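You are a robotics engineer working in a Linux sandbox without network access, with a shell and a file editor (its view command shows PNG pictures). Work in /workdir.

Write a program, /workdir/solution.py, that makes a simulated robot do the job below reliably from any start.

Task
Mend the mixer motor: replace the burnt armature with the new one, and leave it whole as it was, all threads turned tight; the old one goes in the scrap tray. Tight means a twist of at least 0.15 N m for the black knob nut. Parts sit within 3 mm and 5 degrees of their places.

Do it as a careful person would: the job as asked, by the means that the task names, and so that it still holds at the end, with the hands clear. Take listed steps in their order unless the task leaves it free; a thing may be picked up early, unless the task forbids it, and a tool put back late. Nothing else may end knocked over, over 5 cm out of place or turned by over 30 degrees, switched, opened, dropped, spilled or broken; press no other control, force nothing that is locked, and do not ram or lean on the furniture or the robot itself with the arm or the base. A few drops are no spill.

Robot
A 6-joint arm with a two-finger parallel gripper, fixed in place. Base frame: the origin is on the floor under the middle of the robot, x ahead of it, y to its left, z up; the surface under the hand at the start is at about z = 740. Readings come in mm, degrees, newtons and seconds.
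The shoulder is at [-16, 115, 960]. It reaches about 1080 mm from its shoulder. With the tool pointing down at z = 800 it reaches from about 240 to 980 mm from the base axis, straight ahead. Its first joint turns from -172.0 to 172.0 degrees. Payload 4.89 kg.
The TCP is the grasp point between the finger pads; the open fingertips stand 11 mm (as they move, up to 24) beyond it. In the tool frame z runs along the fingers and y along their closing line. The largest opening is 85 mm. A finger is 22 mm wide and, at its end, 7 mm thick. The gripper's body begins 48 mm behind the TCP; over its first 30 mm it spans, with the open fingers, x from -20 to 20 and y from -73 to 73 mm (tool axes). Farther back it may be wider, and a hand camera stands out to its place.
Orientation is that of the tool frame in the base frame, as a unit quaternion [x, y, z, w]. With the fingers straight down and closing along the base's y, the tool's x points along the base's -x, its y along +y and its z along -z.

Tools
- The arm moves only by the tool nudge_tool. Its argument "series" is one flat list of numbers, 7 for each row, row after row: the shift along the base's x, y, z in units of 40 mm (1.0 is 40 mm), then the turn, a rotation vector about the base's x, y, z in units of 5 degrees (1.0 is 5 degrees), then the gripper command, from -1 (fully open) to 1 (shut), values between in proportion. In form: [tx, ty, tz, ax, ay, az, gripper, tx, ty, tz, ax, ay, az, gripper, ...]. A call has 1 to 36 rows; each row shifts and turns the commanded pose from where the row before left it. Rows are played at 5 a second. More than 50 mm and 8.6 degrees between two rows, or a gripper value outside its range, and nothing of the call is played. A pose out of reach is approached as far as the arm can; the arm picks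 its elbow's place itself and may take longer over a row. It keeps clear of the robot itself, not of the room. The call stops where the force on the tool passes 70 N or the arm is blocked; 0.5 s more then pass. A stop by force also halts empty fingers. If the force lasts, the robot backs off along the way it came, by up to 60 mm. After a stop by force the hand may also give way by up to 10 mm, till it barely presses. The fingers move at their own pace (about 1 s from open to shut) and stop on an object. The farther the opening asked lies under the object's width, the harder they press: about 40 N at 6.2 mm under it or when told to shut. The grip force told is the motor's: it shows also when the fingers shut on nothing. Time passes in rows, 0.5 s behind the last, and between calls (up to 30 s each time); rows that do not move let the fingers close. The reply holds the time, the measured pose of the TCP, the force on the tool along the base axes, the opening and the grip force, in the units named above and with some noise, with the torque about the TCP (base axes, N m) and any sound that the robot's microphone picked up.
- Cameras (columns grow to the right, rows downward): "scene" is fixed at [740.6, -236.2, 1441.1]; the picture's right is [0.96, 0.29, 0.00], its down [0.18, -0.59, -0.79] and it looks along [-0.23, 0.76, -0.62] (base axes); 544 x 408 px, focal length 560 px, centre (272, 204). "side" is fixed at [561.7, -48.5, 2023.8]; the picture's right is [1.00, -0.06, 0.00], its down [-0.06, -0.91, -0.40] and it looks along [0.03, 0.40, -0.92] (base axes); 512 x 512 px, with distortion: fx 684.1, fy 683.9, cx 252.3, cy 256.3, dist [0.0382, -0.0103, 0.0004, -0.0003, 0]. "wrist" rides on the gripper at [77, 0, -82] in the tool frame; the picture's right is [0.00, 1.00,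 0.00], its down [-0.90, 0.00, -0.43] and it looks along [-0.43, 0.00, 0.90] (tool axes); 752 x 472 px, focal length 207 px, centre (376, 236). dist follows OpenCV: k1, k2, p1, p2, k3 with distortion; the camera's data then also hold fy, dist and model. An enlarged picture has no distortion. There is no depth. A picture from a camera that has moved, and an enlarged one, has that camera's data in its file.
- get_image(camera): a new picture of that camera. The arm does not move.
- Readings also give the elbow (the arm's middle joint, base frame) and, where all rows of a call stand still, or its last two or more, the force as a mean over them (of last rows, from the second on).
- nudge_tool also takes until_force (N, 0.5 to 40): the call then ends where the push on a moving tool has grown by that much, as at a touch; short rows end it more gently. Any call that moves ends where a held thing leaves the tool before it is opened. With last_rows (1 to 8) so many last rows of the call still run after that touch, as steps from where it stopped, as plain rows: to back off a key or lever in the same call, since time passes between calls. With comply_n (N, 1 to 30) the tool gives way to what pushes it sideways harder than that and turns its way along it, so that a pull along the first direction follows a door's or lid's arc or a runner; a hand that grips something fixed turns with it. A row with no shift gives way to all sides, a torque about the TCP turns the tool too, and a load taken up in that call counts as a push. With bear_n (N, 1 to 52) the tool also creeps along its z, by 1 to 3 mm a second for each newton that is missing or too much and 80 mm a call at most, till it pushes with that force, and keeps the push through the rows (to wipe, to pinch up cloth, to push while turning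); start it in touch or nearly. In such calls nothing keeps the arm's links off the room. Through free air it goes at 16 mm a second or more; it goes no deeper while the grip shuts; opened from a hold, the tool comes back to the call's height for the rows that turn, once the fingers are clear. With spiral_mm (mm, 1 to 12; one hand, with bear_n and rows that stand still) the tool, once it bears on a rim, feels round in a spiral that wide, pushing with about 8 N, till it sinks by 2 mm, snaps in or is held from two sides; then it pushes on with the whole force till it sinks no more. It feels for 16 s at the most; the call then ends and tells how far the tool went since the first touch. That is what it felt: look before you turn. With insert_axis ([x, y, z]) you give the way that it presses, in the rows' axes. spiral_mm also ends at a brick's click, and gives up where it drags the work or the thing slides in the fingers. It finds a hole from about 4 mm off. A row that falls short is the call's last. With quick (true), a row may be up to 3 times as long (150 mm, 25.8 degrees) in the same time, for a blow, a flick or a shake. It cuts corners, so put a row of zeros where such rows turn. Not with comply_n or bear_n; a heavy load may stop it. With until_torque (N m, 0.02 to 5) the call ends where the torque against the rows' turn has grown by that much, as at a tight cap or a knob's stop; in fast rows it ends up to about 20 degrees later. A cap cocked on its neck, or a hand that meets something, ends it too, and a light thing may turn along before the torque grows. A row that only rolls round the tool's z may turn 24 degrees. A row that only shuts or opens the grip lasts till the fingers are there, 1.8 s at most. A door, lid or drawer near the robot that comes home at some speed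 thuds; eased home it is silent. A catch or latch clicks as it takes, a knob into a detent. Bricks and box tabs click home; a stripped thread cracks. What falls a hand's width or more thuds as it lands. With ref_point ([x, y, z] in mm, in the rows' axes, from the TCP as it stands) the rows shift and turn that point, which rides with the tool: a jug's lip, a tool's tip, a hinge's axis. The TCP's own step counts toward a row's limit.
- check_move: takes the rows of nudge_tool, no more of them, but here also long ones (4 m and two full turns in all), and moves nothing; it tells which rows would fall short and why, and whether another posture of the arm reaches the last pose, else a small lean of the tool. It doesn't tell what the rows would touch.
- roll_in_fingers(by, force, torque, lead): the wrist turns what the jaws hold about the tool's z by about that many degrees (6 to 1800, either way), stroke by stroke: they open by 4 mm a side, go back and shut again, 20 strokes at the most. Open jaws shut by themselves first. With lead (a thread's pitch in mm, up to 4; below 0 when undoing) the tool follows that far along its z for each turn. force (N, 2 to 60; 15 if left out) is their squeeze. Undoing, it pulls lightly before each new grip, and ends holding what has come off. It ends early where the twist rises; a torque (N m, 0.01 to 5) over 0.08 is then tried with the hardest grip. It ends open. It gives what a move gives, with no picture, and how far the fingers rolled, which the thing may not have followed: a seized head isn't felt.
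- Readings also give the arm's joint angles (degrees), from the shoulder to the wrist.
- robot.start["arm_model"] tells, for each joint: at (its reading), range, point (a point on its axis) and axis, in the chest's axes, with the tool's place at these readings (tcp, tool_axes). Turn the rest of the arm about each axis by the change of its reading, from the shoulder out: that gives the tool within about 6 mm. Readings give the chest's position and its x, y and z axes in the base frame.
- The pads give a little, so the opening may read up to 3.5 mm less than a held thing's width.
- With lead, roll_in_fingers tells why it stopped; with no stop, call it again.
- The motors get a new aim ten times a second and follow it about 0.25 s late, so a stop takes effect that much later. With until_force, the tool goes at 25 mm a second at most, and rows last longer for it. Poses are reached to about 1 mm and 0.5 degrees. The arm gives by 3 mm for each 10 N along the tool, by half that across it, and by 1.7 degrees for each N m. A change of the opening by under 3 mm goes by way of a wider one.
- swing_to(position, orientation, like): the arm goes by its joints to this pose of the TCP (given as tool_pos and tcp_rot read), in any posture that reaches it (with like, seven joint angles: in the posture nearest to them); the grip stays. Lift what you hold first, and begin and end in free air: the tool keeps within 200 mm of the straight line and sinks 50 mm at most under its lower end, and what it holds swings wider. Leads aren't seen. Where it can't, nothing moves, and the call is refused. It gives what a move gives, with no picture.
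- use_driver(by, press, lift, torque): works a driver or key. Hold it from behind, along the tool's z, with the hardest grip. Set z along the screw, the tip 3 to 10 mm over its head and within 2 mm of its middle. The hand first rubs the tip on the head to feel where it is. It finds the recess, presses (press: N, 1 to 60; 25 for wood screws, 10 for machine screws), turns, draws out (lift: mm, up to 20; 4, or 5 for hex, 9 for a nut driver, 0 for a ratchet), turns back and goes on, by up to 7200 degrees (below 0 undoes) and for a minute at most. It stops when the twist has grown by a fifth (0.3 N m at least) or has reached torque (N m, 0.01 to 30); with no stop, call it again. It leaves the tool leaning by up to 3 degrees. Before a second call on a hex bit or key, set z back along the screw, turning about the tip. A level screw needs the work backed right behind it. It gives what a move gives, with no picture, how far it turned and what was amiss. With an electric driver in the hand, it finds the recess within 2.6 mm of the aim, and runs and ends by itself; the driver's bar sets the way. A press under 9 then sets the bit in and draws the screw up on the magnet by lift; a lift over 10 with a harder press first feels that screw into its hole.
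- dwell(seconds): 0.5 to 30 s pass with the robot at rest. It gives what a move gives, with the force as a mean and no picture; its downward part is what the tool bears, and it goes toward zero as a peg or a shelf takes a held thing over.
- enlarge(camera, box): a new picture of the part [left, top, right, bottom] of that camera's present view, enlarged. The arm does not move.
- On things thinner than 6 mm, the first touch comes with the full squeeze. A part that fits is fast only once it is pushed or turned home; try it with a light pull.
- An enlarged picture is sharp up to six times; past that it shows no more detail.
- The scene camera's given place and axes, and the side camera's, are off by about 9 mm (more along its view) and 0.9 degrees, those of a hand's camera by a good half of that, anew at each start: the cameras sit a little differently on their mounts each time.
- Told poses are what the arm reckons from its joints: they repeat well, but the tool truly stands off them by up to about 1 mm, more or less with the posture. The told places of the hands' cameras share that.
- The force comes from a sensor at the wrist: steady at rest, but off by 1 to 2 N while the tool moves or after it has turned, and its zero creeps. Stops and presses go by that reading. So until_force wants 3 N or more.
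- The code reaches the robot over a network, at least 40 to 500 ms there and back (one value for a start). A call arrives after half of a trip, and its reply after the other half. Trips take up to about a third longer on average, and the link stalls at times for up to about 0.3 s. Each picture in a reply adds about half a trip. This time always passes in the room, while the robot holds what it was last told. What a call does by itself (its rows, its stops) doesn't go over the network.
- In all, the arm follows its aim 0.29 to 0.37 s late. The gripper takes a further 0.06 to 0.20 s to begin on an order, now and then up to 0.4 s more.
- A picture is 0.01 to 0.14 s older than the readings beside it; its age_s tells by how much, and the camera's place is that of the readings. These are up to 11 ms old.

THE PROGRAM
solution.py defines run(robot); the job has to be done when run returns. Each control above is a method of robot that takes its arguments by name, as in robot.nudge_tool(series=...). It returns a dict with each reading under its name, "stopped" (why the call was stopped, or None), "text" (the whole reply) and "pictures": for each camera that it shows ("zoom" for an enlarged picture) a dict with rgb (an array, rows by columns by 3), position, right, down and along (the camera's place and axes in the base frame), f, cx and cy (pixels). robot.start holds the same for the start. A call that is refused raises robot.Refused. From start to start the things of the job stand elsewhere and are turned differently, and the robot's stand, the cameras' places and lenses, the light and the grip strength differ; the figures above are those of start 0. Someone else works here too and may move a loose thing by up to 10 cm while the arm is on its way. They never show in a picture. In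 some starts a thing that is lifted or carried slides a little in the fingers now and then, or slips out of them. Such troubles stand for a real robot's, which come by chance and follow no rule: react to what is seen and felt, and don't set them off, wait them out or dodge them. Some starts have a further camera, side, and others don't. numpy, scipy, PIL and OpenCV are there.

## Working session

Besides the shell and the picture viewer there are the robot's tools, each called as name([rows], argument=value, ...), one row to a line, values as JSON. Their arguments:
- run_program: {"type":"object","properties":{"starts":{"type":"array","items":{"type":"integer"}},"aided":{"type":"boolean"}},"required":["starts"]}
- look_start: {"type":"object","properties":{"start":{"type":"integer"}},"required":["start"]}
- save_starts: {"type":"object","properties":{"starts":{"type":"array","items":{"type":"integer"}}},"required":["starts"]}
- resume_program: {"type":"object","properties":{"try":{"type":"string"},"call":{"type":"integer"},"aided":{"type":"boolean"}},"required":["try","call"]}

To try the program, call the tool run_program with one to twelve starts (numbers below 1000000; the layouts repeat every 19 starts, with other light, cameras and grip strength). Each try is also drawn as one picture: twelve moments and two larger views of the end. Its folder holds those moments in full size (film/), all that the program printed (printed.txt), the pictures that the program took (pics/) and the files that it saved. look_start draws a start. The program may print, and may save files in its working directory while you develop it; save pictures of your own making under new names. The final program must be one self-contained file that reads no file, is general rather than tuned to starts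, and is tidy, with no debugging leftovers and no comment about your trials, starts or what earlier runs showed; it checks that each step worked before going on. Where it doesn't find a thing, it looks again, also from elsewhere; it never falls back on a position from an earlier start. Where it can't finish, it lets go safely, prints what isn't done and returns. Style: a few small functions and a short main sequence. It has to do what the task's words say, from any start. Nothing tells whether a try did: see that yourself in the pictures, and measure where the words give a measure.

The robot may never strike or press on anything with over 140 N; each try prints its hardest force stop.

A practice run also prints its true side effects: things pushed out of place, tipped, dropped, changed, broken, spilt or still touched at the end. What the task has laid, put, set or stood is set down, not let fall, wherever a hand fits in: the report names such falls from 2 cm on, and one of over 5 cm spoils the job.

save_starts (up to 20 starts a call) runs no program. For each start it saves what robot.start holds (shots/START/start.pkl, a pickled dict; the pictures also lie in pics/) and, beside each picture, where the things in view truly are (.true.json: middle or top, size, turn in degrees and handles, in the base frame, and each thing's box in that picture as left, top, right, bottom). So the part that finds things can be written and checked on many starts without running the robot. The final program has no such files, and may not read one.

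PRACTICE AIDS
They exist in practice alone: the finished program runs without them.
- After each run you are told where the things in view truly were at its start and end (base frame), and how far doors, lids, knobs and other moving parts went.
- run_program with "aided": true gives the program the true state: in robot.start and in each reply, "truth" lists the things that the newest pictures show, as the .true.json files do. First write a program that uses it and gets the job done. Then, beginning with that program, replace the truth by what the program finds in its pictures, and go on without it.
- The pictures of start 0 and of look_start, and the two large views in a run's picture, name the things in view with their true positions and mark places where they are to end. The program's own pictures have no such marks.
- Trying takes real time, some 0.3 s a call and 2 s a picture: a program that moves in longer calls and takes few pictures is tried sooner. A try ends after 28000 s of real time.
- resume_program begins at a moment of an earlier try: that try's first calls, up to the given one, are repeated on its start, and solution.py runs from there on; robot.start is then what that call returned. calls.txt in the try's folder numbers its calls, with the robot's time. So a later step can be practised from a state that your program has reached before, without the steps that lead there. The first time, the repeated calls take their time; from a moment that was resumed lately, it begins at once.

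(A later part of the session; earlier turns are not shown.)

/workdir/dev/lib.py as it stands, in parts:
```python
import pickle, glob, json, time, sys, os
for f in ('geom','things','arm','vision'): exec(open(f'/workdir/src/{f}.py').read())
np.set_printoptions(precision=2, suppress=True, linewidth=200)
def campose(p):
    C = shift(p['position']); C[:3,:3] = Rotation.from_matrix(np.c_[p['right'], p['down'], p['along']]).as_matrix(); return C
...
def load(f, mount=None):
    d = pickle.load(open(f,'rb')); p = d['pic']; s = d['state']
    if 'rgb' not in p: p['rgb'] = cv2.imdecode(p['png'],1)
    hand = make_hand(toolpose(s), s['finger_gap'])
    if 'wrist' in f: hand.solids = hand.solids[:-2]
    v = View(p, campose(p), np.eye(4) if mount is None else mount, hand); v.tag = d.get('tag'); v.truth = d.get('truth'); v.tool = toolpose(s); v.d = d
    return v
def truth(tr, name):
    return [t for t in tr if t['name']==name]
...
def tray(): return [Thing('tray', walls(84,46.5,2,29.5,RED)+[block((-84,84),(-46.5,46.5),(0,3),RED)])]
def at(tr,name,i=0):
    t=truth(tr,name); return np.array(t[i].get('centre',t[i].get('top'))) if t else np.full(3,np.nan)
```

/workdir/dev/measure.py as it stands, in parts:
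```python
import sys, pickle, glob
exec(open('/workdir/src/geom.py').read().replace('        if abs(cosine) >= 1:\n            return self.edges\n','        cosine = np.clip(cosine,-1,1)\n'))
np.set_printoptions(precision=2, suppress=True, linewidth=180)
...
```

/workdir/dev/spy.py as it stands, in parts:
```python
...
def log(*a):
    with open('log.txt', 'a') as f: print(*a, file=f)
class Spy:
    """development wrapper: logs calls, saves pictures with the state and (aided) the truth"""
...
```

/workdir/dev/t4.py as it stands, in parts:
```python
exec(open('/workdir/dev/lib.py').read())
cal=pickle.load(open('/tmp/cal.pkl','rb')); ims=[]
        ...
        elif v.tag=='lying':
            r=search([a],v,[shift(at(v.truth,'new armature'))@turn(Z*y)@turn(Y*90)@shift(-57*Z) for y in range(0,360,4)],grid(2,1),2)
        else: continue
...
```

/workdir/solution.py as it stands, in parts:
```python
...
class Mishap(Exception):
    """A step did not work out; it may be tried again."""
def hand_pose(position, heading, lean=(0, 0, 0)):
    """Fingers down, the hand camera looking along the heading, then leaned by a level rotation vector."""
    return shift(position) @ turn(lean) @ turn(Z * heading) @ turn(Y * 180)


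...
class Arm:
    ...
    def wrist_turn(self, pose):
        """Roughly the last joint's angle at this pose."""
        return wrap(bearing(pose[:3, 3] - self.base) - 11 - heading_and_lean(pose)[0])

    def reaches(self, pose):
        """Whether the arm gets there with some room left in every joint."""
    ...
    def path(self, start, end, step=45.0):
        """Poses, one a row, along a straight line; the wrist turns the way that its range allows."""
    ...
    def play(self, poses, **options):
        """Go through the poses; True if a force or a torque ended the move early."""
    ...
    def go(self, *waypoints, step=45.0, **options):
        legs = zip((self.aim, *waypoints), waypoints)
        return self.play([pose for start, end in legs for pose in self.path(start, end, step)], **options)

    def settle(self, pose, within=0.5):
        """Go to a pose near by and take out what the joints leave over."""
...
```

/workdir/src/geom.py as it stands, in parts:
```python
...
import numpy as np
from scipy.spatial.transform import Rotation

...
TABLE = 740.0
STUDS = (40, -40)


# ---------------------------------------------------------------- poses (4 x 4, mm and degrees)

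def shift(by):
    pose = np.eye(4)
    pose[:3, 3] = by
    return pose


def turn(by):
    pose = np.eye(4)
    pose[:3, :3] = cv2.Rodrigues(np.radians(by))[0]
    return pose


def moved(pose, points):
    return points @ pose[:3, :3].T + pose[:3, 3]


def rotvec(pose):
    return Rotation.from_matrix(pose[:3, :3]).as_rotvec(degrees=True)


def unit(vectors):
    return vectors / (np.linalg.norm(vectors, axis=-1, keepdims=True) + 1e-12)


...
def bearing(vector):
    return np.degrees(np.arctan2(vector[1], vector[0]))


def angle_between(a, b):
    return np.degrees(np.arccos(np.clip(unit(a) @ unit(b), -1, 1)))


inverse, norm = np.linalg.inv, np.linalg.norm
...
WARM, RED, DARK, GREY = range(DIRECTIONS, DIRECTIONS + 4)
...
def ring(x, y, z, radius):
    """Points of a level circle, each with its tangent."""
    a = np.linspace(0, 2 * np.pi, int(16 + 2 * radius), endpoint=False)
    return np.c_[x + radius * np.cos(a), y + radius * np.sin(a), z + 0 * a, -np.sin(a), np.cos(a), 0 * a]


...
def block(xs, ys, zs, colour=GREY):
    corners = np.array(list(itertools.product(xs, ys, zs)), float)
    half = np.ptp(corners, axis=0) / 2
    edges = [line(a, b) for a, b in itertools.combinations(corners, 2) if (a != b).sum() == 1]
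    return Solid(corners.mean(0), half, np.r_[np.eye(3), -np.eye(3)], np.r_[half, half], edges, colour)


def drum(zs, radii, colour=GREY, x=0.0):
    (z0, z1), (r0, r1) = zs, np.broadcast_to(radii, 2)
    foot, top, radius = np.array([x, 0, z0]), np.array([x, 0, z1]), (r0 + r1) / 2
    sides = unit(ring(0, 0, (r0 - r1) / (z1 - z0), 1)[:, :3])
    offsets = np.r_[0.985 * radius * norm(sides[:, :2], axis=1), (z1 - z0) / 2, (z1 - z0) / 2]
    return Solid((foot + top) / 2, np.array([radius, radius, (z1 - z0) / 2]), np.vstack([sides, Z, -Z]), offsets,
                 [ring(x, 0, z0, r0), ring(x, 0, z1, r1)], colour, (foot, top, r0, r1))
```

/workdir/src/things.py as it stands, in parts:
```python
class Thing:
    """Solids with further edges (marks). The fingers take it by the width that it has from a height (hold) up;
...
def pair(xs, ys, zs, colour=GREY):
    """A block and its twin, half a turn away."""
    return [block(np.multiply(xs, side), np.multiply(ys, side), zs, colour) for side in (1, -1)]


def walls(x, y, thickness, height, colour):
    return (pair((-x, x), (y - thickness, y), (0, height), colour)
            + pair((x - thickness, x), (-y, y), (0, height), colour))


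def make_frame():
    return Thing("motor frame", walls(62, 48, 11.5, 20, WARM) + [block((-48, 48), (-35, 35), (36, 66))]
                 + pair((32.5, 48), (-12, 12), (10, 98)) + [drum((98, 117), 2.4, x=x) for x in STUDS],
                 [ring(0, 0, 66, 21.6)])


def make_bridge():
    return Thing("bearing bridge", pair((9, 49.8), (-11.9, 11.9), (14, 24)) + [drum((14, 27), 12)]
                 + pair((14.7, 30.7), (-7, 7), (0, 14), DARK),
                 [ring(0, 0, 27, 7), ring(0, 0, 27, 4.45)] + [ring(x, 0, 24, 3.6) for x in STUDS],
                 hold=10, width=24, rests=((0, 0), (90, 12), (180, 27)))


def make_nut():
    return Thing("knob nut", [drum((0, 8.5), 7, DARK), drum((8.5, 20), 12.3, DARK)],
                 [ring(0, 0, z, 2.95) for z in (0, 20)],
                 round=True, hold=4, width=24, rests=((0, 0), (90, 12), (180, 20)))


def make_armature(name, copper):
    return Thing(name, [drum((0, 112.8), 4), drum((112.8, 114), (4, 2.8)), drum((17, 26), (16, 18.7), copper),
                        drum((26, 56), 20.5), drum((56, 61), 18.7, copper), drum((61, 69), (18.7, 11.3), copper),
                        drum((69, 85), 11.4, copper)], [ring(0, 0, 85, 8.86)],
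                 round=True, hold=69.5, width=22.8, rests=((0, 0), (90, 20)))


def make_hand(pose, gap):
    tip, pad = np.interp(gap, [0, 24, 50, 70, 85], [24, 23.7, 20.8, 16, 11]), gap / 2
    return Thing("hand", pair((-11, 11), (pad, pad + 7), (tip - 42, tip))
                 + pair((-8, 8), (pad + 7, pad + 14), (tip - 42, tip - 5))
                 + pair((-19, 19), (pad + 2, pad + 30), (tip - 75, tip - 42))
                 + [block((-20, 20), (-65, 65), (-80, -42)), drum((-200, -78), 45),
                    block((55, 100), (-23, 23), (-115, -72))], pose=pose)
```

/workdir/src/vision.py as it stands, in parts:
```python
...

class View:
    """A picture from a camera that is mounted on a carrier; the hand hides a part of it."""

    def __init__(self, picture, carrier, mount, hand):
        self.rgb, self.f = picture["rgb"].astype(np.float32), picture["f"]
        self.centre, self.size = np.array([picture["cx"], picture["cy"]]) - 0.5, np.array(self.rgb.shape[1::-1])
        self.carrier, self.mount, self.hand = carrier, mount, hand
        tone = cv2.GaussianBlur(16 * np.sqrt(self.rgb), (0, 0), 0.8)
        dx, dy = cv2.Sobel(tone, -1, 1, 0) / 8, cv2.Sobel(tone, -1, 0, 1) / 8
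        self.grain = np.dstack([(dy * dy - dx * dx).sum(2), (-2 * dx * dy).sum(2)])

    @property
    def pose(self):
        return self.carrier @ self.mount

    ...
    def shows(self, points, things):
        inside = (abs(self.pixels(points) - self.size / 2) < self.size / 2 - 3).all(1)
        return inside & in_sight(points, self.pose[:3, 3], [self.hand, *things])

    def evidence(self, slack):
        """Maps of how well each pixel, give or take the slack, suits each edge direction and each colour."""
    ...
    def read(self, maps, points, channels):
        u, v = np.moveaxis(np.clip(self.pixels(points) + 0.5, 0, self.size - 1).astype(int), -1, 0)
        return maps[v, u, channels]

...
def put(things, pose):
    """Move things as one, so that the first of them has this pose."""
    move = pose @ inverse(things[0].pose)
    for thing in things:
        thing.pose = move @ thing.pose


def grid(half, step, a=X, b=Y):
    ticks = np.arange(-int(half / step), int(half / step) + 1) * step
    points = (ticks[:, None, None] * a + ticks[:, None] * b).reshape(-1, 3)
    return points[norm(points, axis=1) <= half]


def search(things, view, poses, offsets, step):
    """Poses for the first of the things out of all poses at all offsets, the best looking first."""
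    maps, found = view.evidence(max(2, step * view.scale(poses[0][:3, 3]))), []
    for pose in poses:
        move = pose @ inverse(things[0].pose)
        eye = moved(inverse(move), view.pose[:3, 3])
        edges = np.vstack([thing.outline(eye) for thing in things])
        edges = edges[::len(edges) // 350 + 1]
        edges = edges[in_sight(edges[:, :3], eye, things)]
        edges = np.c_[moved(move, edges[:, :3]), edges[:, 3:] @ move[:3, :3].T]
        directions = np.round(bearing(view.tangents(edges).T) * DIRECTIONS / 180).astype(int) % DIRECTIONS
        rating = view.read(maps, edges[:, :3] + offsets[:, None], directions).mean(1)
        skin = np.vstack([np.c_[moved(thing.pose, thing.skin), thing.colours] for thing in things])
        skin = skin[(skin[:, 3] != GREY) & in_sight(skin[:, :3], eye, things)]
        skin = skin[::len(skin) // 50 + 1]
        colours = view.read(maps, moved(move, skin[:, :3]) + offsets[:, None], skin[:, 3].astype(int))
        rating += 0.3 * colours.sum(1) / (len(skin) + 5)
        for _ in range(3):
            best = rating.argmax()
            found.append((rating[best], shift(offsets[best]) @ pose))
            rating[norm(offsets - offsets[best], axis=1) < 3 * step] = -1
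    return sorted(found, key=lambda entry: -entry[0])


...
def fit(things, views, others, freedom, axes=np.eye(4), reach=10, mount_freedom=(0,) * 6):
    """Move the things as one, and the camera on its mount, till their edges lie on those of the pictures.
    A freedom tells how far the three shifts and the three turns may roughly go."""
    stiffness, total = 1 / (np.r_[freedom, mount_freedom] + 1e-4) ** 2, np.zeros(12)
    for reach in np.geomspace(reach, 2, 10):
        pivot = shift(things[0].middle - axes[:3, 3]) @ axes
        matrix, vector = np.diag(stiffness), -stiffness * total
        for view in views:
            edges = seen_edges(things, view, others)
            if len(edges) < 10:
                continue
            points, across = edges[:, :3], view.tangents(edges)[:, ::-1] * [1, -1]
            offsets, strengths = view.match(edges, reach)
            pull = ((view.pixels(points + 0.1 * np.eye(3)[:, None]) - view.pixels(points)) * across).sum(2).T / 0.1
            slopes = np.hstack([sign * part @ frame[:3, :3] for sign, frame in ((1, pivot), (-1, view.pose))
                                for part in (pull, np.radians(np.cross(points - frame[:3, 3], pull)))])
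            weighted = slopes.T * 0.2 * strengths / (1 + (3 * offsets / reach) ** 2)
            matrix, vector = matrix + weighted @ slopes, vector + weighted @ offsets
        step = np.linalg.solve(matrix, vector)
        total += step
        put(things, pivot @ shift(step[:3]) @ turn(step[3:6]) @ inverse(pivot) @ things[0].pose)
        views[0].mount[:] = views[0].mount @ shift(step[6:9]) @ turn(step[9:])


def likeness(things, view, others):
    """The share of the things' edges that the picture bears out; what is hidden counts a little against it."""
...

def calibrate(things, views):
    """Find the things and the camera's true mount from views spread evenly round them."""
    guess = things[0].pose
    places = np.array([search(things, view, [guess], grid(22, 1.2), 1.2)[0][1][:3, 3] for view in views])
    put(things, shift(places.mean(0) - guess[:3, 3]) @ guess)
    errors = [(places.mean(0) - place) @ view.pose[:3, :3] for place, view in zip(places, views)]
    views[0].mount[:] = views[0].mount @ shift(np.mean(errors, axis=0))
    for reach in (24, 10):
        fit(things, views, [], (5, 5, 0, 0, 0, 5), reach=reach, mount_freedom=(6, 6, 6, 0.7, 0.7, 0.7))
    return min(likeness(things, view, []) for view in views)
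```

View /tmp/b.png

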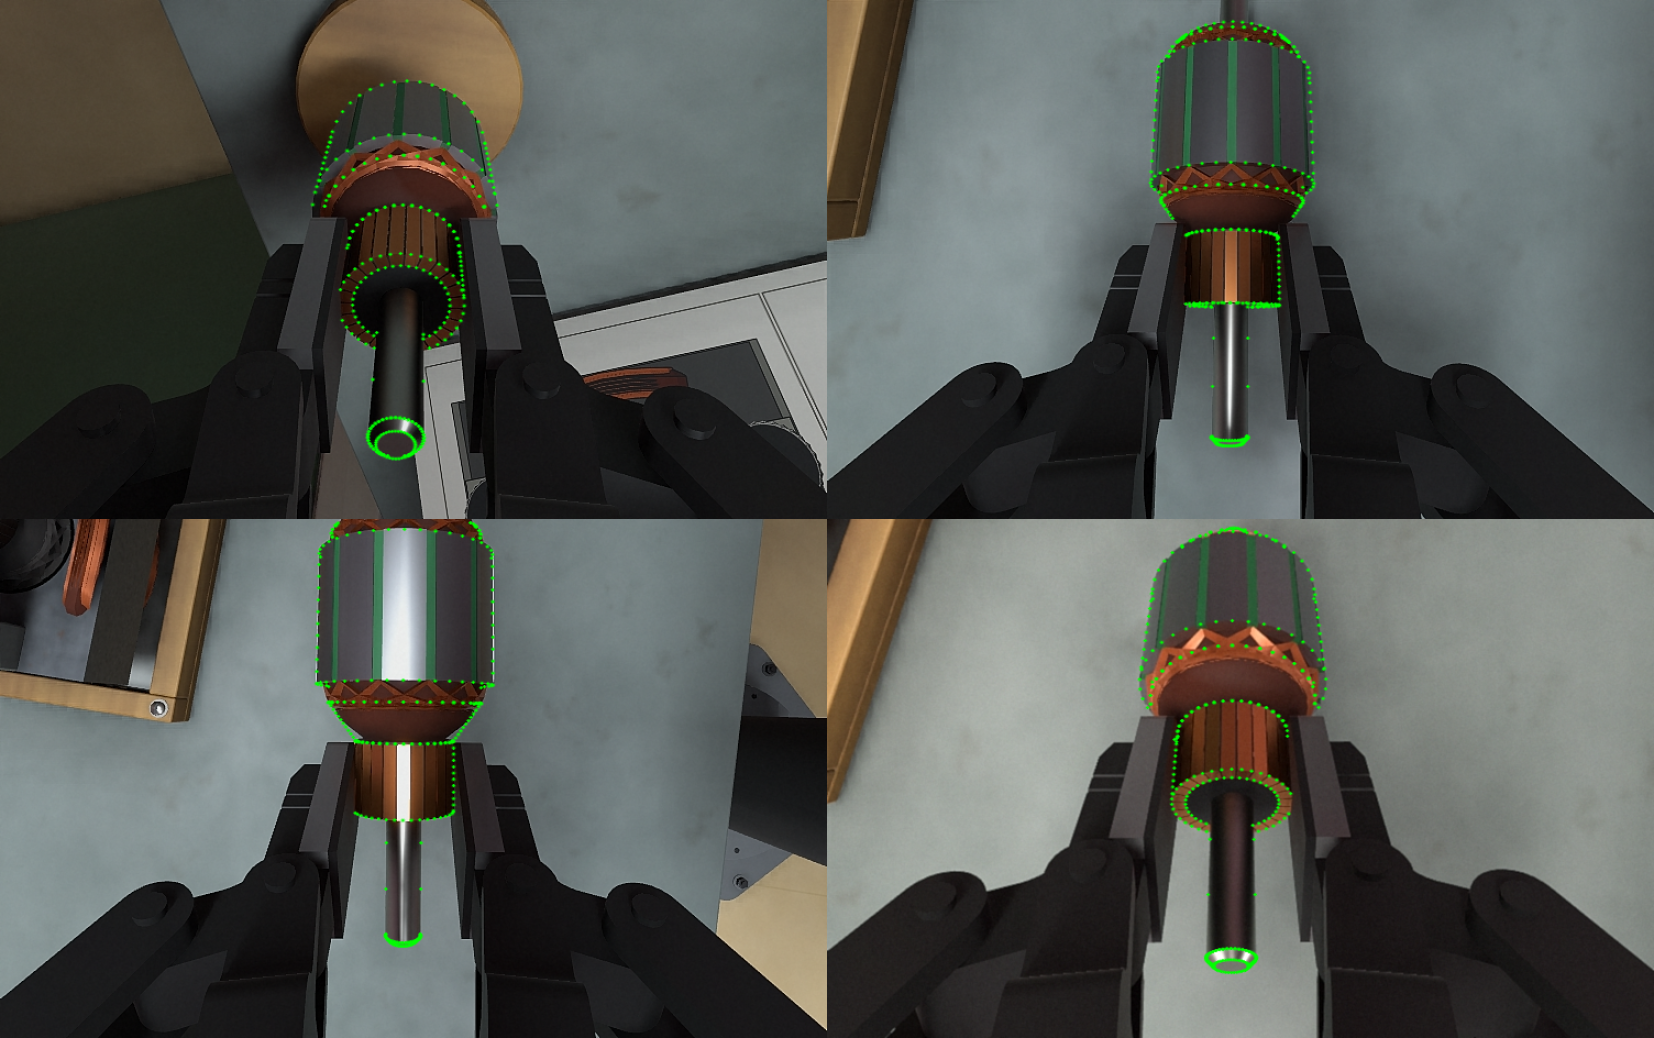

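```bash
cd /workdir && python - <<'EOF'
import re
s=open('src/things.py').read()
a=s.index('def make_armature'); b=s.index('def make_hand')
s=s[:a]+'''def make_armature(name, copper):
    return Thing(name, [drum((0, 112.8), 4), drum((112.8, 114), (4, 2.8)), drum((25.6, 56), 20.45),
                        drum((17.5, 20.6), (15.1, 17.7), copper), drum((20.6, 60.3), 17.7, copper),
                        drum((60.3, 69), (17.7, 11.3), copper), drum((69, 85), 11.4, copper)], [ring(0, 0, 85, 8.8)],
                 round=True, hold=78, width=22.8, rests=((0, 0), (90, 20)))


def make_tray():
    return Thing("scrap tray", walls(84, 46.5, 2, 29.5, RED) + [block((-84, 84), (-46.5, 46.5), (0, 3), RED)])


'''+s[b:]
s=s.replace('''walls(62, 48, 11.5, 20, WARM) + [block((-48, 48), (-35, 35), (36, 66))]
                 + pair((32.5, 48), (-12, 12), (10, 98)) + [drum((98, 117), 2.4, x=x) for x in STUDS],
                 [ring(0, 0, 66, 21.6)])''','''[block((-48, 48), (-35, 35), (36, 66))] + pair((32.5, 48), (-12, 12), (10, 98))
                 + [drum((98, 117), 2.4, x=x) for x in STUDS], [ring(0, 0, 66, 21.6)])''')
s=s.replace('hold=10,','hold=18,').replace('hold=4,','hold=13,')
open('src/things.py','w').write(s)
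s=open('src/vision.py').read()
s=s.replace("return sorted(found, key=lambda entry: -entry[0])","return [pose for _, pose in sorted(found, key=lambda entry: -entry[0])]").replace("1.2)[0][1][:3, 3]","1.2)[0][:3, 3]")
s=s.replace('''def calibrate(''','''def recognise(things, view, others, guesses, freedom, axes=np.eye(4)):
    """Fit the things from each guess and leave them at the best; returns its likeness."""
    rated = []
    for guess in guesses:
        put(things, guess)
        fit(things, [view], others, freedom, axes, reach=max(4, 2 * view.scale(things[0].middle)))
        overlap = any(other.distance(moved(things[0].pose, things[0].skin)).min() < -5 for other in others)
        rated.append((0 if overlap else likeness(things, view, others), things[0].pose))
    rating, pose = max(rated, key=lambda entry: entry[0])
    put(things, pose)
    return rating


def calibrate(''')
s=s.replace('''    """A picture from a camera that is mounted on a carrier; the hand hides a part of it."""

    def __init__(self, picture, carrier, mount, hand):''','''    """A picture from a camera that stands off its told pose by the mount; the hand hides a part of it."""

    def __init__(self, picture, mount, hand):''').replace("self.carrier, self.mount, self.hand = carrier, mount, hand","self.told, self.mount, self.hand = told_pose(picture), mount, hand").replace("self.carrier @","self.told @")
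s=s.replace('''class View:''','''def told_pose(picture):
    pose = shift(picture["position"])
    pose[:3, :3] = Rotation.from_matrix(np.c_[picture["right"], picture["down"], picture["along"]]).as_matrix()
    return pose


class View:''')
open('src/vision.py','w').write(s)
s=open('dev/lib.py').read().replace("View(p, campose(p), ","View(p, ")
open('dev/lib.py','w').write(s)
EOF
cat > src/bench.py <<'EOF'


# ---------------------------------------------------------------- finding things and getting about

ON_A_LEVEL, IN_THE_FINGERS, ANYHOW = (5, 5, 0, 0, 0, 5), (3, 0.5, 3, 0.5, 5, 0.5), (5, 5, 5, 9, 9, 9)
LIKE = 0.55


def apart(poses, count):
    """The first poses that lie well apart."""
    chosen = []
    for pose in poses:
        if all(norm((pose - other)[:2, 3]) > 30 for other in chosen):
            chosen.append(pose)
    return chosen[:count]


def resting(thing, place, rests=None):
    """All poses in which the thing can rest with its middle over this point of a level surface."""
    poses = []
    for tilt, height in rests or thing.rests:
        step = min(20, 600 / thing.radius)
        for yaw in np.arange(0, 360 if tilt % 180 else step if thing.round else 180, step):
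            pose = turn(Z * yaw) @ turn(X * tilt)
            poses.append(shift(place + height * Z - moved(pose, thing.centre) * [1, 1, 0]) @ pose)
    return poses


def on_table(point):
    return np.r_[point[:2], TABLE]


class Bench:
    """The arm, the things whose places are known, and the one in the hand with its pose there."""

    def __init__(self, robot):
        self.robot, self.arm, self.camera = robot, Arm(robot), robot.start["pictures"]["wrist"]
        self.told_mount, self.mount = inverse(self.arm.pose) @ told_pose(self.camera), np.eye(4)
        self.things, self.held, self.in_hand = [], None, None

    def others(self, *things):
        if self.held:
            self.held.pose = self.arm.pose @ self.in_hand
        return [thing for thing in self.things if thing not in things]

    def look(self, point, half):
        """The hand camera's view of this far round the point."""
        camera, hand = self.camera, make_hand(self.arm.pose, self.arm.gap, whole=False)
        x, y, depth = moved(inverse(self.arm.pose @ self.told_mount @ self.mount), point)
        size, scale = camera["rgb"].shape[1::-1], camera["f"] / max(depth, 50)
        middle = np.clip([x * scale + camera["cx"], y * scale + camera["cy"]], 0, size)
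        box = np.clip(middle + np.array([[-1], [1]]) * max(half * scale, 36), 0, size).astype(int)
        return View(self.robot.enlarge(camera="wrist", box=box.ravel().tolist())["pictures"]["zoom"], self.mount, hand)

    def hop(self, goal):
        """Go to a pose, rising over whatever stands on the way."""
        arm = self.arm
        body = make_hand(np.eye(4), max(arm.gap, arm.opening)).skin
        if self.held:
            body = np.vstack([body, moved(self.in_hand, self.held.skin)])
        poses, heights = [arm.aim] + arm.path(arm.aim, goal, 20), []
        obstacles = [(thing.middle, moved(thing.pose, thing.skin)) for thing in self.others(self.held)]
        for pose in poses:
            points = moved(pose, body)
            floor = np.full(len(points), TABLE + (25 if self.held else 90))
            for middle, skin in obstacles:
                over = norm((points - middle)[:, :2], axis=1) < norm((skin - middle)[:, :2], axis=1).max() + 30
                floor[over] = np.maximum(floor[over], skin[:, 2].max() + 12)
            heights.append(pose[2, 3] + max(0, (floor - points[:, 2]).max()))
        heights = np.minimum(np.maximum.accumulate(heights), np.maximum.accumulate(heights[::-1])[::-1])
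        way = [shift(Z * (height - pose[2, 3])) @ pose for pose, height in zip(poses, heights)]
        arm.go(*way, goal, step=25 if self.held else 45)

    def hover(self, point, side=0):
        """Go high over the point, or as near to that as the arm reaches."""
        out = (point - self.arm.base) * [1, 1, 0]
        self.arm.opening = self.arm.opening if self.held else 85
        for distance in np.arange(max(norm(out), 400), 300, -30):
            pose = hand_pose(on_table(self.arm.base) + distance * unit(out) + 300 * Z, bearing(out) + side)
            if self.arm.reaches(pose):
                return self.hop(pose)

    def glimpse(self, things):
        """The places where the scene camera seems to show the things."""
        picture = self.robot.get_image(camera="scene")["pictures"]["scene"]
        view = View(picture, np.eye(4), make_hand(self.arm.pose, self.arm.gap))
        along, eye = view.pose[:3, 2:].T
        middle, offsets = eye + along * (TABLE - eye[2]) / along[2], grid(700, 7)
        offsets = offsets[norm(middle + offsets - on_table(self.arm.base), axis=1) < 1150]
        offsets = offsets[view.shows(middle + offsets, [])]
        return [pose[:3, 3] for pose in apart(search(things, view, resting(things[0], middle), offsets, 7), 3)]

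    def find(self, *things):
        """Look from above for things that belong together: round where they were, then elsewhere."""
        first, was = things[0], things[0].pose
        for side, known in itertools.product((0, 80, -80), (True, False)[first not in self.things:]):
            for place in [moved(was, first.centre)] if known else self.glimpse(things):
                self.hover(place, side)
                view = self.look(on_table(place), 190)
                for guess in apart(search(things, view, resting(first, on_table(place)), grid(190, 3), 3), 3):
                    if self.confirm(things, on_table(moved(guess, first.centre))):
                        self.things += [thing for thing in things if thing not in self.things]
                        return
                put(things, was)
        raise Mishap(f"the {first.name} is not to be seen")

    def confirm(self, things, place):
        view = self.look(place + 40 * Z, things[0].radius + 50)
        guesses = search(things, view, resting(things[0], place), grid(15, 1.5), 1.5)
        return recognise(things, view, self.others(*things), guesses[:5], ON_A_LEVEL) > LIKE

    def check(self, thing, freedom=ON_A_LEVEL):
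        """Whether the thing is about where it is thought to be; if so, its pose is brought up to date."""
        was, view = thing.pose, self.look(thing.middle, thing.radius + 15)
        guesses = [was] + search([thing], view, [was], grid(12, 1), 1)
        if recognise([thing], view, self.others(thing), guesses, freedom) > LIKE:
            return True
        thing.pose = was
        return False

    def check_hand(self, target=None):
        """See how the held thing sits in the fingers by now, and just where its target under it stands."""
        thing, tool = self.held, self.arm.pose
        if self.arm.gap < 4:
            raise Mishap(f"the {thing.name} has slipped out")
        others, pads = self.others(thing), tool @ shift(PADS * Z)
        view = self.look(moved(tool, 35 * Z), 55)
        poses = [pads @ turn(Y * angle) @ inverse(pads) @ thing.pose for angle in range(-60, 61, 4)]
        guesses = [thing.pose] + search([thing], view, poses, grid(22, 1, tool[:3, 0], tool[:3, 2]), 1)[:8]
        if recognise([thing], view, others, guesses, IN_THE_FINGERS, tool) < LIKE:
            raise Mishap(f"the {thing.name} is not to be seen in the fingers")
        self.in_hand = inverse(tool) @ thing.pose
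        if target:
            fit([target], [view], self.others(target), (1, 1, 0, 0, 0, 1), reach=6)
EOF
cat > src/job.py <<'EOF'


# ---------------------------------------------------------------- taking and putting

def awkwardness(arm, pose):
    """Grows as the hand leans, most of all away from the robot, and as the wrist winds up."""
    lean, away = angle_between(-Z, pose[:3, 2]), -pose[:2, 2] @ unit((pose[:3, 3] - arm.base)[:2])
    if lean > 63 or abs(pose[2, 1]) > 0.35:
        return np.inf
    return lean ** 2 / 30 + 100 * max(away, 0) + 300 * abs(pose[2, 1]) + arm.wrist_turn(pose) ** 2 / 1000


def handiest(bench, thing, poses, room):
    """The least awkward of these hand poses that the arm can come down to with some room round the hand."""
    body, others = make_hand(np.eye(4), thing.width + SPREAD).skin, bench.others(thing)
    for cost, pose in sorted(((awkwardness(bench.arm, pose), pose) for pose in poses), key=lambda entry: entry[0]):
        if cost == np.inf:
            break
        points = np.vstack([moved(pose, body) + lift * Z for lift in (0, 20, 50)])
        points = points[points[:, 2] < TABLE + 140]
        if ((points[:, 2] > TABLE).all() and all((other.distance(points) > room).all() for other in others)
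                and bench.arm.reaches(pose) and bench.arm.reaches(shift(100 * Z) @ pose)):
            return pose


def variants(thing, poses):
    return [pose @ turn(Z * spin) for pose in poses for spin in range(0, 360, 15 if thing.round else 360)]


def plan_grasp(bench, thing, goals):
    """A hand pose at the thing with which it can also be put at one of the goals, or None."""
    tips = np.array(list(itertools.product((-11, 11), (-19, 19), [PADS + 8])))
    upright = min(angle_between(Z, goal[:3, 2]) for goal in goals)
    options = []
    for spin, slant, sign in itertools.product(range(0, 360, 15 if thing.round else 180),
                                               (0, 10, 20, 30, 45, 60, 75, 90, 120, 135, 150), (1, -1)):
        grasp = (shift(Z * (thing.hold + 4.5 * np.sin(np.radians(slant)))) @ turn(Z * spin)
                 @ turn(Y * (180 - sign * slant)) @ shift(-PADS * Z))
        options.append((awkwardness(bench.arm, thing.pose @ grasp) + max(slant - upright, 0) ** 2 / 20, grasp))
    grasps = [grasp for cost, grasp in sorted(options, key=lambda entry: entry[0]) if cost < np.inf]
    goals = variants(thing, goals)
    for room, grasp in itertools.product(ROOMS, grasps):
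        pose = thing.pose @ grasp
        pose = shift(Z * max(0, TABLE + 1.5 - moved(pose, tips)[:, 2].min())) @ pose
        if handiest(bench, thing, [pose], room) is not None:
            grasp = inverse(thing.pose) @ pose
            if handiest(bench, thing, [goal @ grasp for goal in goals], room) is not None:
                return pose


def grip(bench, thing, goals):
    """Come down over the thing, looking at it on the way, and shut the fingers on it."""
    arm, seen = bench.arm, False
    for _ in range(5):
        pose = plan_grasp(bench, thing, goals)
        if pose is None:
            raise Mishap(f"the hand can't get at the {thing.name}")
        above = shift(55 * Z) @ pose
        if seen and norm((above - arm.aim)[:3, 3]) < 15 and norm(rotvec(above @ inverse(arm.aim))) < 20:
            break
        arm.opening = 70
        bench.hop(above)
        seen = bench.check(thing)
        if not seen:
            raise Mishap(f"the {thing.name} is no longer where it was")
    arm.opening = thing.width + SPREAD
    arm.settle(shift(45 * Z) @ pose)
    if arm.go(pose, step=5, until_force=6) and arm.pose[2, 3] > pose[2, 3] + 2:
        raise Mishap(f"the fingers met something over the {thing.name}")
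    arm.settle(pose)
    arm.grip(0)
    if abs(arm.gap - thing.width) > 2.5:
        raise Mishap(f"the fingers did not get the {thing.name}")


def roll(bench, by, torque):
    """Turn the nut in the fingers till something ends that; returns what did, and how far it has turned."""
    arm, turned = bench.arm, 0
    for _ in range(6):
        arm.reading = bench.robot.roll_in_fingers(by=by, lead=float(np.sign(by) * PITCH), torque=torque)
        arm.aim, turned = arm.pose, turned + abs(arm.reading["fingers rolled"])
        if arm.reading["stopped"]:
            break
    return arm.reading["stopped"] or "", turned


def take(bench, thing, goals, threaded):
    grip(bench, thing, goals)
    in_hand = inverse(bench.arm.pose) @ thing.pose
    if threaded and "still held" not in roll(bench, -1800, 0.6)[0]:
        raise Mishap(f"the {thing.name} has not come off into the fingers")
    bench.held, bench.in_hand = thing, in_hand


def aim_at(bench, goals):
    poses = [goal @ inverse(bench.in_hand) for goal in variants(bench.held, goals)]
    for room in ROOMS:
        pose = handiest(bench, bench.held, poses, room)
        if pose is not None:
            return pose
    raise Mishap(f"the hand can't get the {bench.held.name} to its place")


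def lift(bench, height):
    if bench.arm.go(shift(height * Z) @ bench.arm.aim, step=5, until_force=15):
        raise Mishap(f"the {bench.held.name} is caught")


def release(bench):
    arm, thing = bench.arm, bench.held
    thing.pose, bench.held = arm.pose @ bench.in_hand, None
    arm.grip(arm.gap + SPREAD)
    arm.go(shift(55 * Z) @ arm.aim, step=15)


def set_down(bench, goals):
    thing = bench.held
    bench.hop(shift(25 * Z) @ aim_at(bench, goals))
    bench.check_hand()
    pose = aim_at(bench, goals)
    bench.arm.go(shift(25 * Z) @ pose, shift(8 * Z) @ pose, step=10)
    if not bench.arm.go(shift(-8 * Z) @ pose, step=1.5, until_force=4) or bench.arm.pose[2, 3] > pose[2, 3] + 5:
        raise Mishap(f"the {thing.name} has not met the table where it should")
    release(bench)
    thing.pose = pose @ bench.in_hand


def insert(bench, frame, seat, heights):
    """Line the held thing up over its seat in the frame at each of these heights, and let it down onto that."""
    arm, thing = bench.arm, bench.held
    pose = aim_at(bench, [frame.pose @ seat])
    bench.hop(shift(heights[0] * Z) @ pose)
    seat = inverse(frame.pose) @ pose @ bench.in_hand
    for height in heights:
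        if arm.go(shift(height * Z) @ pose, step=5, until_force=8):
            raise Mishap(f"the {thing.name} met something over its place")
        bench.check_hand(frame)
        pose = frame.pose @ seat @ inverse(bench.in_hand)
        arm.settle(shift(height * Z) @ pose)
    arm.go(shift(-5 * Z) @ pose, step=1.5, until_force=6)
    if arm.pose[2, 3] > pose[2, 3] + 2.5:
        arm.play([arm.aim], bear_n=8, spiral_mm=4, insert_axis=[0, 0, -1])
    if abs(arm.pose[2, 3] - pose[2, 3]) > 2.5:
        arm.go(shift(heights[0] * Z) @ arm.aim, step=10)
        raise Mishap(f"the {thing.name} has not gone home")
    release(bench)
    thing.pose = frame.pose @ seat


def lay_down(bench, tray, goals):
    """Stand the slanted armature on its tip in the tray, and let it swing down in the fingers till it lies."""
    arm, thing = bench.arm, bench.held
    bench.hop(shift(70 * Z) @ aim_at(bench, [tray.pose @ goal for goal in goals]))
    if not bench.check(tray):
        raise Mishap("the tray is no longer where it was")
    bench.check_hand()
    pose = aim_at(bench, [tray.pose @ goal for goal in goals])
    bench.hop(shift(12 * Z) @ pose)
    if not arm.go(shift(-12 * Z) @ pose, step=2.5, until_force=4):
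        raise Mishap("the armature has not met the tray's floor")
    axis = (pose @ bench.in_hand)[:3, 2]
    tilts = np.radians(np.linspace(angle_between(Z, axis), 86, 12))
    heights = np.maximum(78 * np.cos(tilts) + 4 * np.sin(tilts), 52 * np.cos(tilts) + 20.5 * np.sin(tilts))
    runs = np.cumsum(heights[:-1] * np.diff(tilts))
    arm.play([shift(run * unit(axis * [1, 1, 0]) + (height - heights[0]) * Z) @ arm.aim
              for run, height in zip(runs, heights[1:])], until_force=15)
    release(bench)


# ---------------------------------------------------------------- the job

class Repair:
    def __init__(self, robot):
        self.bench = Bench(robot)
        self.frame, self.bridge, self.nuts = make_frame(), make_bridge(), [make_nut(), make_nut()]
        self.old, self.new = make_armature("burnt armature", DARK), make_armature("new armature", RED)
        self.tray, self.stand = make_tray(), Thing("armature stand", [drum((0, 18), 36, WARM)], round=True)
        self.seats = {self.bridge: shift(84 * Z), self.old: shift(10 * Z), self.new: shift(10 * Z),
                      **{nut: shift([x, 0, 108]) for nut, x in zip(self.nuts, STUDS)}}

    def survey(self):
        bench, frame = self.bench, self.frame
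        parts, nest = [self.bridge, self.old, *self.nuts], Thing("motor", walls(62, 48, 11.5, 20, WARM))
        nest.pose, self.new.pose = frame.pose, self.stand.pose @ shift(6 * Z)
        for part in parts:
            part.pose = frame.pose @ self.seats[part]
        bench.things = []
        bench.find(self.tray)
        bench.find(self.stand, self.new)
        bench.find(nest, frame, *parts)
        views, ahead = [], bearing(frame.middle - bench.arm.base) - 11
        for side, stud in zip((-135, -45, 45, 135), 2 * STUDS):
            bench.hop(hand_pose(moved(frame.pose, np.array([0.6 * stud, 0, 175])), ahead + side))
            views.append(bench.look(frame.middle + 25 * Z, 68))
        if calibrate([frame, *parts], views) < LIKE:
            raise Mishap("the views of the motor don't agree")

    def free_spot(self, thing):
        """A bare place on the table between the motor and the robot."""
        bench = self.bench
        front = on_table(self.frame.middle + 130 * unit(on_table(bench.arm.base) - on_table(self.frame.middle)))
        bench.hover(front)
        view, points, spots = bench.look(front, 220), front + grid(230, 4), front + grid(140, 10)
        busy = view.read(view.evidence(4), points[:, None], np.arange(DARK)).max(1) > 0.45
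        busy |= ~view.shows(points, bench.others(thing))
        room = cKDTree(points[busy]).query(spots)[0] - thing.radius
        cost = norm(spots - front, axis=1) + norm(spots - thing.middle, axis=1) + 10 * np.maximum(50 - room, 0)
        return spots[cost.argmin()]

    def in_motor(self, thing):
        return norm((thing.pose - self.frame.pose @ self.seats[thing])[:3, 3]) < 8

    def pick_up(self, thing, goals):
        take(self.bench, thing, goals, thing in self.nuts and self.in_motor(thing))
        lift(self.bench, 45 if self.in_motor(thing) and thing not in self.nuts else 15)
        self.bench.check_hand()

    def park(self, thing):
        goals = [shift(self.free_spot(thing)) @ turn(Z * bearing(thing.pose[:3, 0]))]
        if not self.bench.held:
            self.pick_up(thing, goals)
        set_down(self.bench, goals)

    def scrap(self, thing):
        goals = [turn(Z * yaw) @ shift([-58, 0, 5]) @ turn(Y * 30) for yaw in (0, 180)]
        self.bench.find(self.tray)
        if not self.bench.held:
            self.pick_up(thing, [self.tray.pose @ goal for goal in goals])
        lay_down(self.bench, self.tray, goals)

    def mount(self, thing):
        loose = thing in self.nuts
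        seat = shift(THREAD * Z * loose) @ self.seats[thing]
        if not self.bench.held:
            self.pick_up(thing, [self.frame.pose @ seat])
        insert(self.bench, self.frame, seat, (22, 12) if loose else (52, 34) if thing is self.bridge else (118, 48))

    def tighten(self, nut):
        bench = self.bench
        grip(bench, nut, [nut.pose])
        why, turned = roll(bench, 1800, TIGHT)
        bench.arm.opening = nut.width + SPREAD
        bench.arm.go(bench.arm.aim, shift(55 * Z) @ bench.arm.aim, step=15)
        nut.pose = self.frame.pose @ self.seats[nut]
        if "torque asked for" not in why or not bench.check(nut):
            raise Mishap(f"the nut has not come tight on its seat {turned}")

    def recover(self, thing):
        bench, arm = self.bench, self.bench.arm
        if not bench.held or arm.gap < 4:
            bench.others()
            bench.held = None
            arm.grip(min(85, max(arm.gap + SPREAD, 36)))
            if thing:
                bench.find(thing)
        else:
            lift(bench, 20)

    def do(self, step, *things):
        for attempt in range(ATTEMPTS):
            try:
                if attempt:
                    self.recover(*things or [None])
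                return step(*things)
            except Mishap as mishap:
                print(f"{step.__name__}: {mishap}")
        raise Mishap("gave up")


def run(robot):
    job = Repair(robot)
    try:
        job.do(job.survey)
        for thing in (*job.nuts, job.bridge):
            job.do(job.park, thing)
        job.do(job.scrap, job.old)
        job.do(job.mount, job.new)
        job.do(job.mount, job.bridge)
        for nut in job.nuts:
            job.do(job.mount, nut)
            job.do(job.tighten, nut)
    except Mishap:
        print("not done")
    job.bench.hover(job.frame.middle)
EOF
python - <<'EOF'
s=open('/workdir/src/geom.py').read()
s=s.replace("STUDS = (40, -40)\n","STUDS = (40, -40)\nPITCH, THREAD, TIGHT = 0.8, 5.0, 0.25\nPADS, SPREAD, ROOMS = 15.7, 14, (5, 0.5)\nATTEMPTS = 4\n").replace("from scipy.spatial.transform","from scipy.spatial import cKDTree\nfrom scipy.spatial.transform")
open('/workdir/src/geom.py','w').write(s)
s=open('/workdir/src/things.py').read()
s=s.replace("def make_hand(pose, gap):","def make_hand(pose, gap, whole=True):").replace('''                 + [block((-20, 20), (-65, 65), (-80, -42)), drum((-200, -78), 45),
                    block((55, 100), (-23, 23), (-115, -72))], pose=pose)''','''                 + [block((-20, 20), (-65, 65), (-80, -42))]
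                 + whole * [drum((-200, -78), 45), block((55, 100), (-23, 23), (-115, -72))], pose=pose)''')
open('/workdir/src/things.py','w').write(s)
EOF
cat > dev/hooks.py <<'EOF'


_run, _recognise, _calibrate, _do, _print = run, recognise, calibrate, Repair.do, print
SPY = []
def pp(P): return '%s tilt %.1f yaw %.1f' % (P[:3, 3].round(1), angle_between(Z, P[:3, 2]), bearing(P[:3, 0]))
def print(*a): log('PRINT', *a); _print(*a)
def recognise(things, view, others, guesses, freedom, axes=np.eye(4)):
    was = things[0].pose
    r = _recognise(things, view, others, guesses, freedom, axes); t = things[0]
    extra = ''
    if freedom is IN_THE_FINGERS:
        pads = axes @ shift(PADS * Z); d = inverse(pads) @ t.pose @ inverse(was) @ pads; extra = 'slide %s %s' % (d[:3, 3].round(1), rotvec(d).round(1))
    log('   SEE', t.name, '%.2f' % r, pp(t.pose), 'mid', t.middle.round(1), extra)
    pickle.dump(dict(mount=view.mount, things=[(t.name, t.pose) for t in things], others=[(t.name, t.pose) for t in others], was=was, r=r), open('s%03d.pkl' % SPY[0].n, 'wb'))
    return r
def calibrate(things, views):
    r = _calibrate(things, views); log('   CAL %.2f' % r, pp(things[0].pose), views[0].mount[:3, 3], rotvec(views[0].mount)); return r
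def _logged_do(self, step, *things):
    log('STEP', step.__name__, [t.name for t in things], 'frame', pp(self.frame.pose))
    pickle.dump(dict(mount=self.bench.mount, things=[(t.name, t.pose) for t in self.bench.things]), open('state%03d.pkl' % SPY[0].n, 'wb'))
    return _do(self, step, *things)
Repair.do = _logged_do
def run(robot):
    SPY.append(Spy(robot)); _run(SPY[0])
EOF
cat > build.sh <<'EOF'
#!/bin/bash
cd /workdir; cat src/{geom,things,arm,vision,bench,job}.py "$@" > solution.py; python -m pyflakes solution.py 2>/dev/null; python -c "import solution"; wc -l solution.py
EOF
chmod +x build.sh; ./build.sh dev/spy.py dev/hooks.py
sed -i "s/for f in ('geom','things','arm','vision')/for f in ('geom','things','arm','vision','bench','job')/" dev/lib.py
cat > dev/t5.py <<'EOF'
exec(open('/workdir/dev/lib.py').read())
class R: pass
for s in range(19):
    r=R(); r.start=pickle.load(open(f'/workdir/shots/{s}/start.pkl','rb')); tr=json.load(open(f'/workdir/shots/{s}/pics/000_scene.true.json'))['things']
    j=Repair(r); b=j.bench; j.frame.pose=shift(on_table(at(tr,'bearing bridge')))@turn(Z*135); j.tray.pose=shift(on_table(at(tr,'mixer scrap')))@turn(Z*(truth(tr,'mixer scrap')[0]['yaw']-90))
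    j.stand.pose=shift(on_table(at(tr,'new armature'))); j.new.pose=shift(6*Z)@j.stand.pose; j.old.pose=j.frame.pose@j.seats[j.old]
    b.things=[j.frame,j.tray,j.stand,j.new,j.old]; out=[]; t0=time.time()
    d=lambda p:'None' if p is None else 'w%.0f l%.0f'%(b.arm.wrist_turn(p),angle_between(-Z,p[:3,2]))
    for t,goals in ((j.old,[j.tray.pose@turn(Z * yaw) @ shift([-58, 0, 5]) @ turn(Y * 30) for yaw in (0, 180)]),(j.new,[j.old.pose])):
        p=plan_grasp(b,t,goals); out.append(d(p))
        if p is not None: b.held,b.in_hand=t,inverse(p)@t.pose; out.append(d(aim_at(b,goals))); b.held=None
        b.things.remove(t)
    print(s,r.start['tool_pos'],out,'%.1fs'%(time.time()-t0))
EOF
python dev/t5.py
```

```text
952 solution.py
0 [397.9, 380.9, 1108.7] ['w38 l0', 'w1 l30', 'w-1 l0', 'w38 l0'] 0.2s
1 [584.7, 21.4, 1110.1] ['w52 l0', 'w-88 l30', 'w-4 l0', 'w52 l0'] 0.2s
2 [292.7, 406.0, 1117.1] ['w47 l0', 'w74 l30', 'w4 l0', 'w47 l0'] 0.2s
3 [270.4, 338.6, 1075.1] ['w43 l0', 'w-14 l30', 'w5 l0', 'w43 l0'] 0.2s
4 [520.5, 195.7, 1128.8] ['w47 l0', 'w-32 l30', 'w6 l0', 'w47 l0'] 0.2s
5 [642.9, 36.8, 1049.8] ['w52 l0', 'w-60 l30', 'w-6 l0', 'w52 l0'] 0.2s
6 [129.0, 561.7, 1092.9] ['w43 l0', 'w-87 l30', 'w4 l0', 'w43 l0'] 0.2s
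7 [551.5, -43.1, 1031.8] ['w43 l0', 'w41 l30', 'w3 l0', 'w43 l0'] 0.2s
8 [192.7, 553.2, 1050.4] ['w56 l0', 'w25 l30', 'w-0 l20', 'w71 l20'] 1.6s
9 [354.4, 345.3, 1047.7] ['w48 l0', 'w72 l30', 'w-7 l0', 'w48 l0'] 0.2s
10 [532.2, 176.3, 1101.5] ['w47 l0', 'w-82 l30', 'w5 l0', 'w47 l0'] 0.3s
11 [177.7, 555.8, 1091.7] ['w47 l0', 'w33 l30', 'w7 l0', 'w47 l0'] 0.3s
12 [139.2, 501.9, 1084.4] ['w55 l0', 'w28 l30', 'w5 l20', 'w71 l20'] 1.5s
13 [548.6, 111.8, 1024.9] ['w40 l0', 'w-18 l30', 'w-7 l0', 'w40 l0'] 0.2s
14 [374.2, 300.9, 1109.0] ['w38 l0', 'w-14 l30', 'w1 l0', 'w38 l0'] 0.2s
15 [471.6, 415.3, 1055.0] ['w42 l0', 'w-10 l30', 'w4 l0', 'w42 l0'] 0.2s
16 [538.5, 154.9, 1043.0] ['w44 l0', 'w-9 l30', 'w3 l0', 'w44 l0'] 0.2s
17 [521.4, 205.8, 1051.4] ['w52 l0', 'w-3 l30', 'w2 l10', 'w52 l10'] 0.7s
18 [559.9, -28.2, 1072.7] ['w43 l0', 'w-24 l30', 'w4 l0', 'w43 l0'] 0.2s
```

```bash
cd /workdir && df -h . | tail -1; ls runs/008_start1/pics | head -12 | tr '\n' ' '; du -sh runs/008_start1
```

```text
/dev/vda        252G  1.9G   80G   3% /
000_scene.json 000_scene.png 000_side.json 000_side.png 000_wrist.json 000_wrist.png 002_wrist.json 002_wrist.png 003_zoom.json 003_zoom.png 006_zoom.json 006_zoom.png 17M	runs/008_start1
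```

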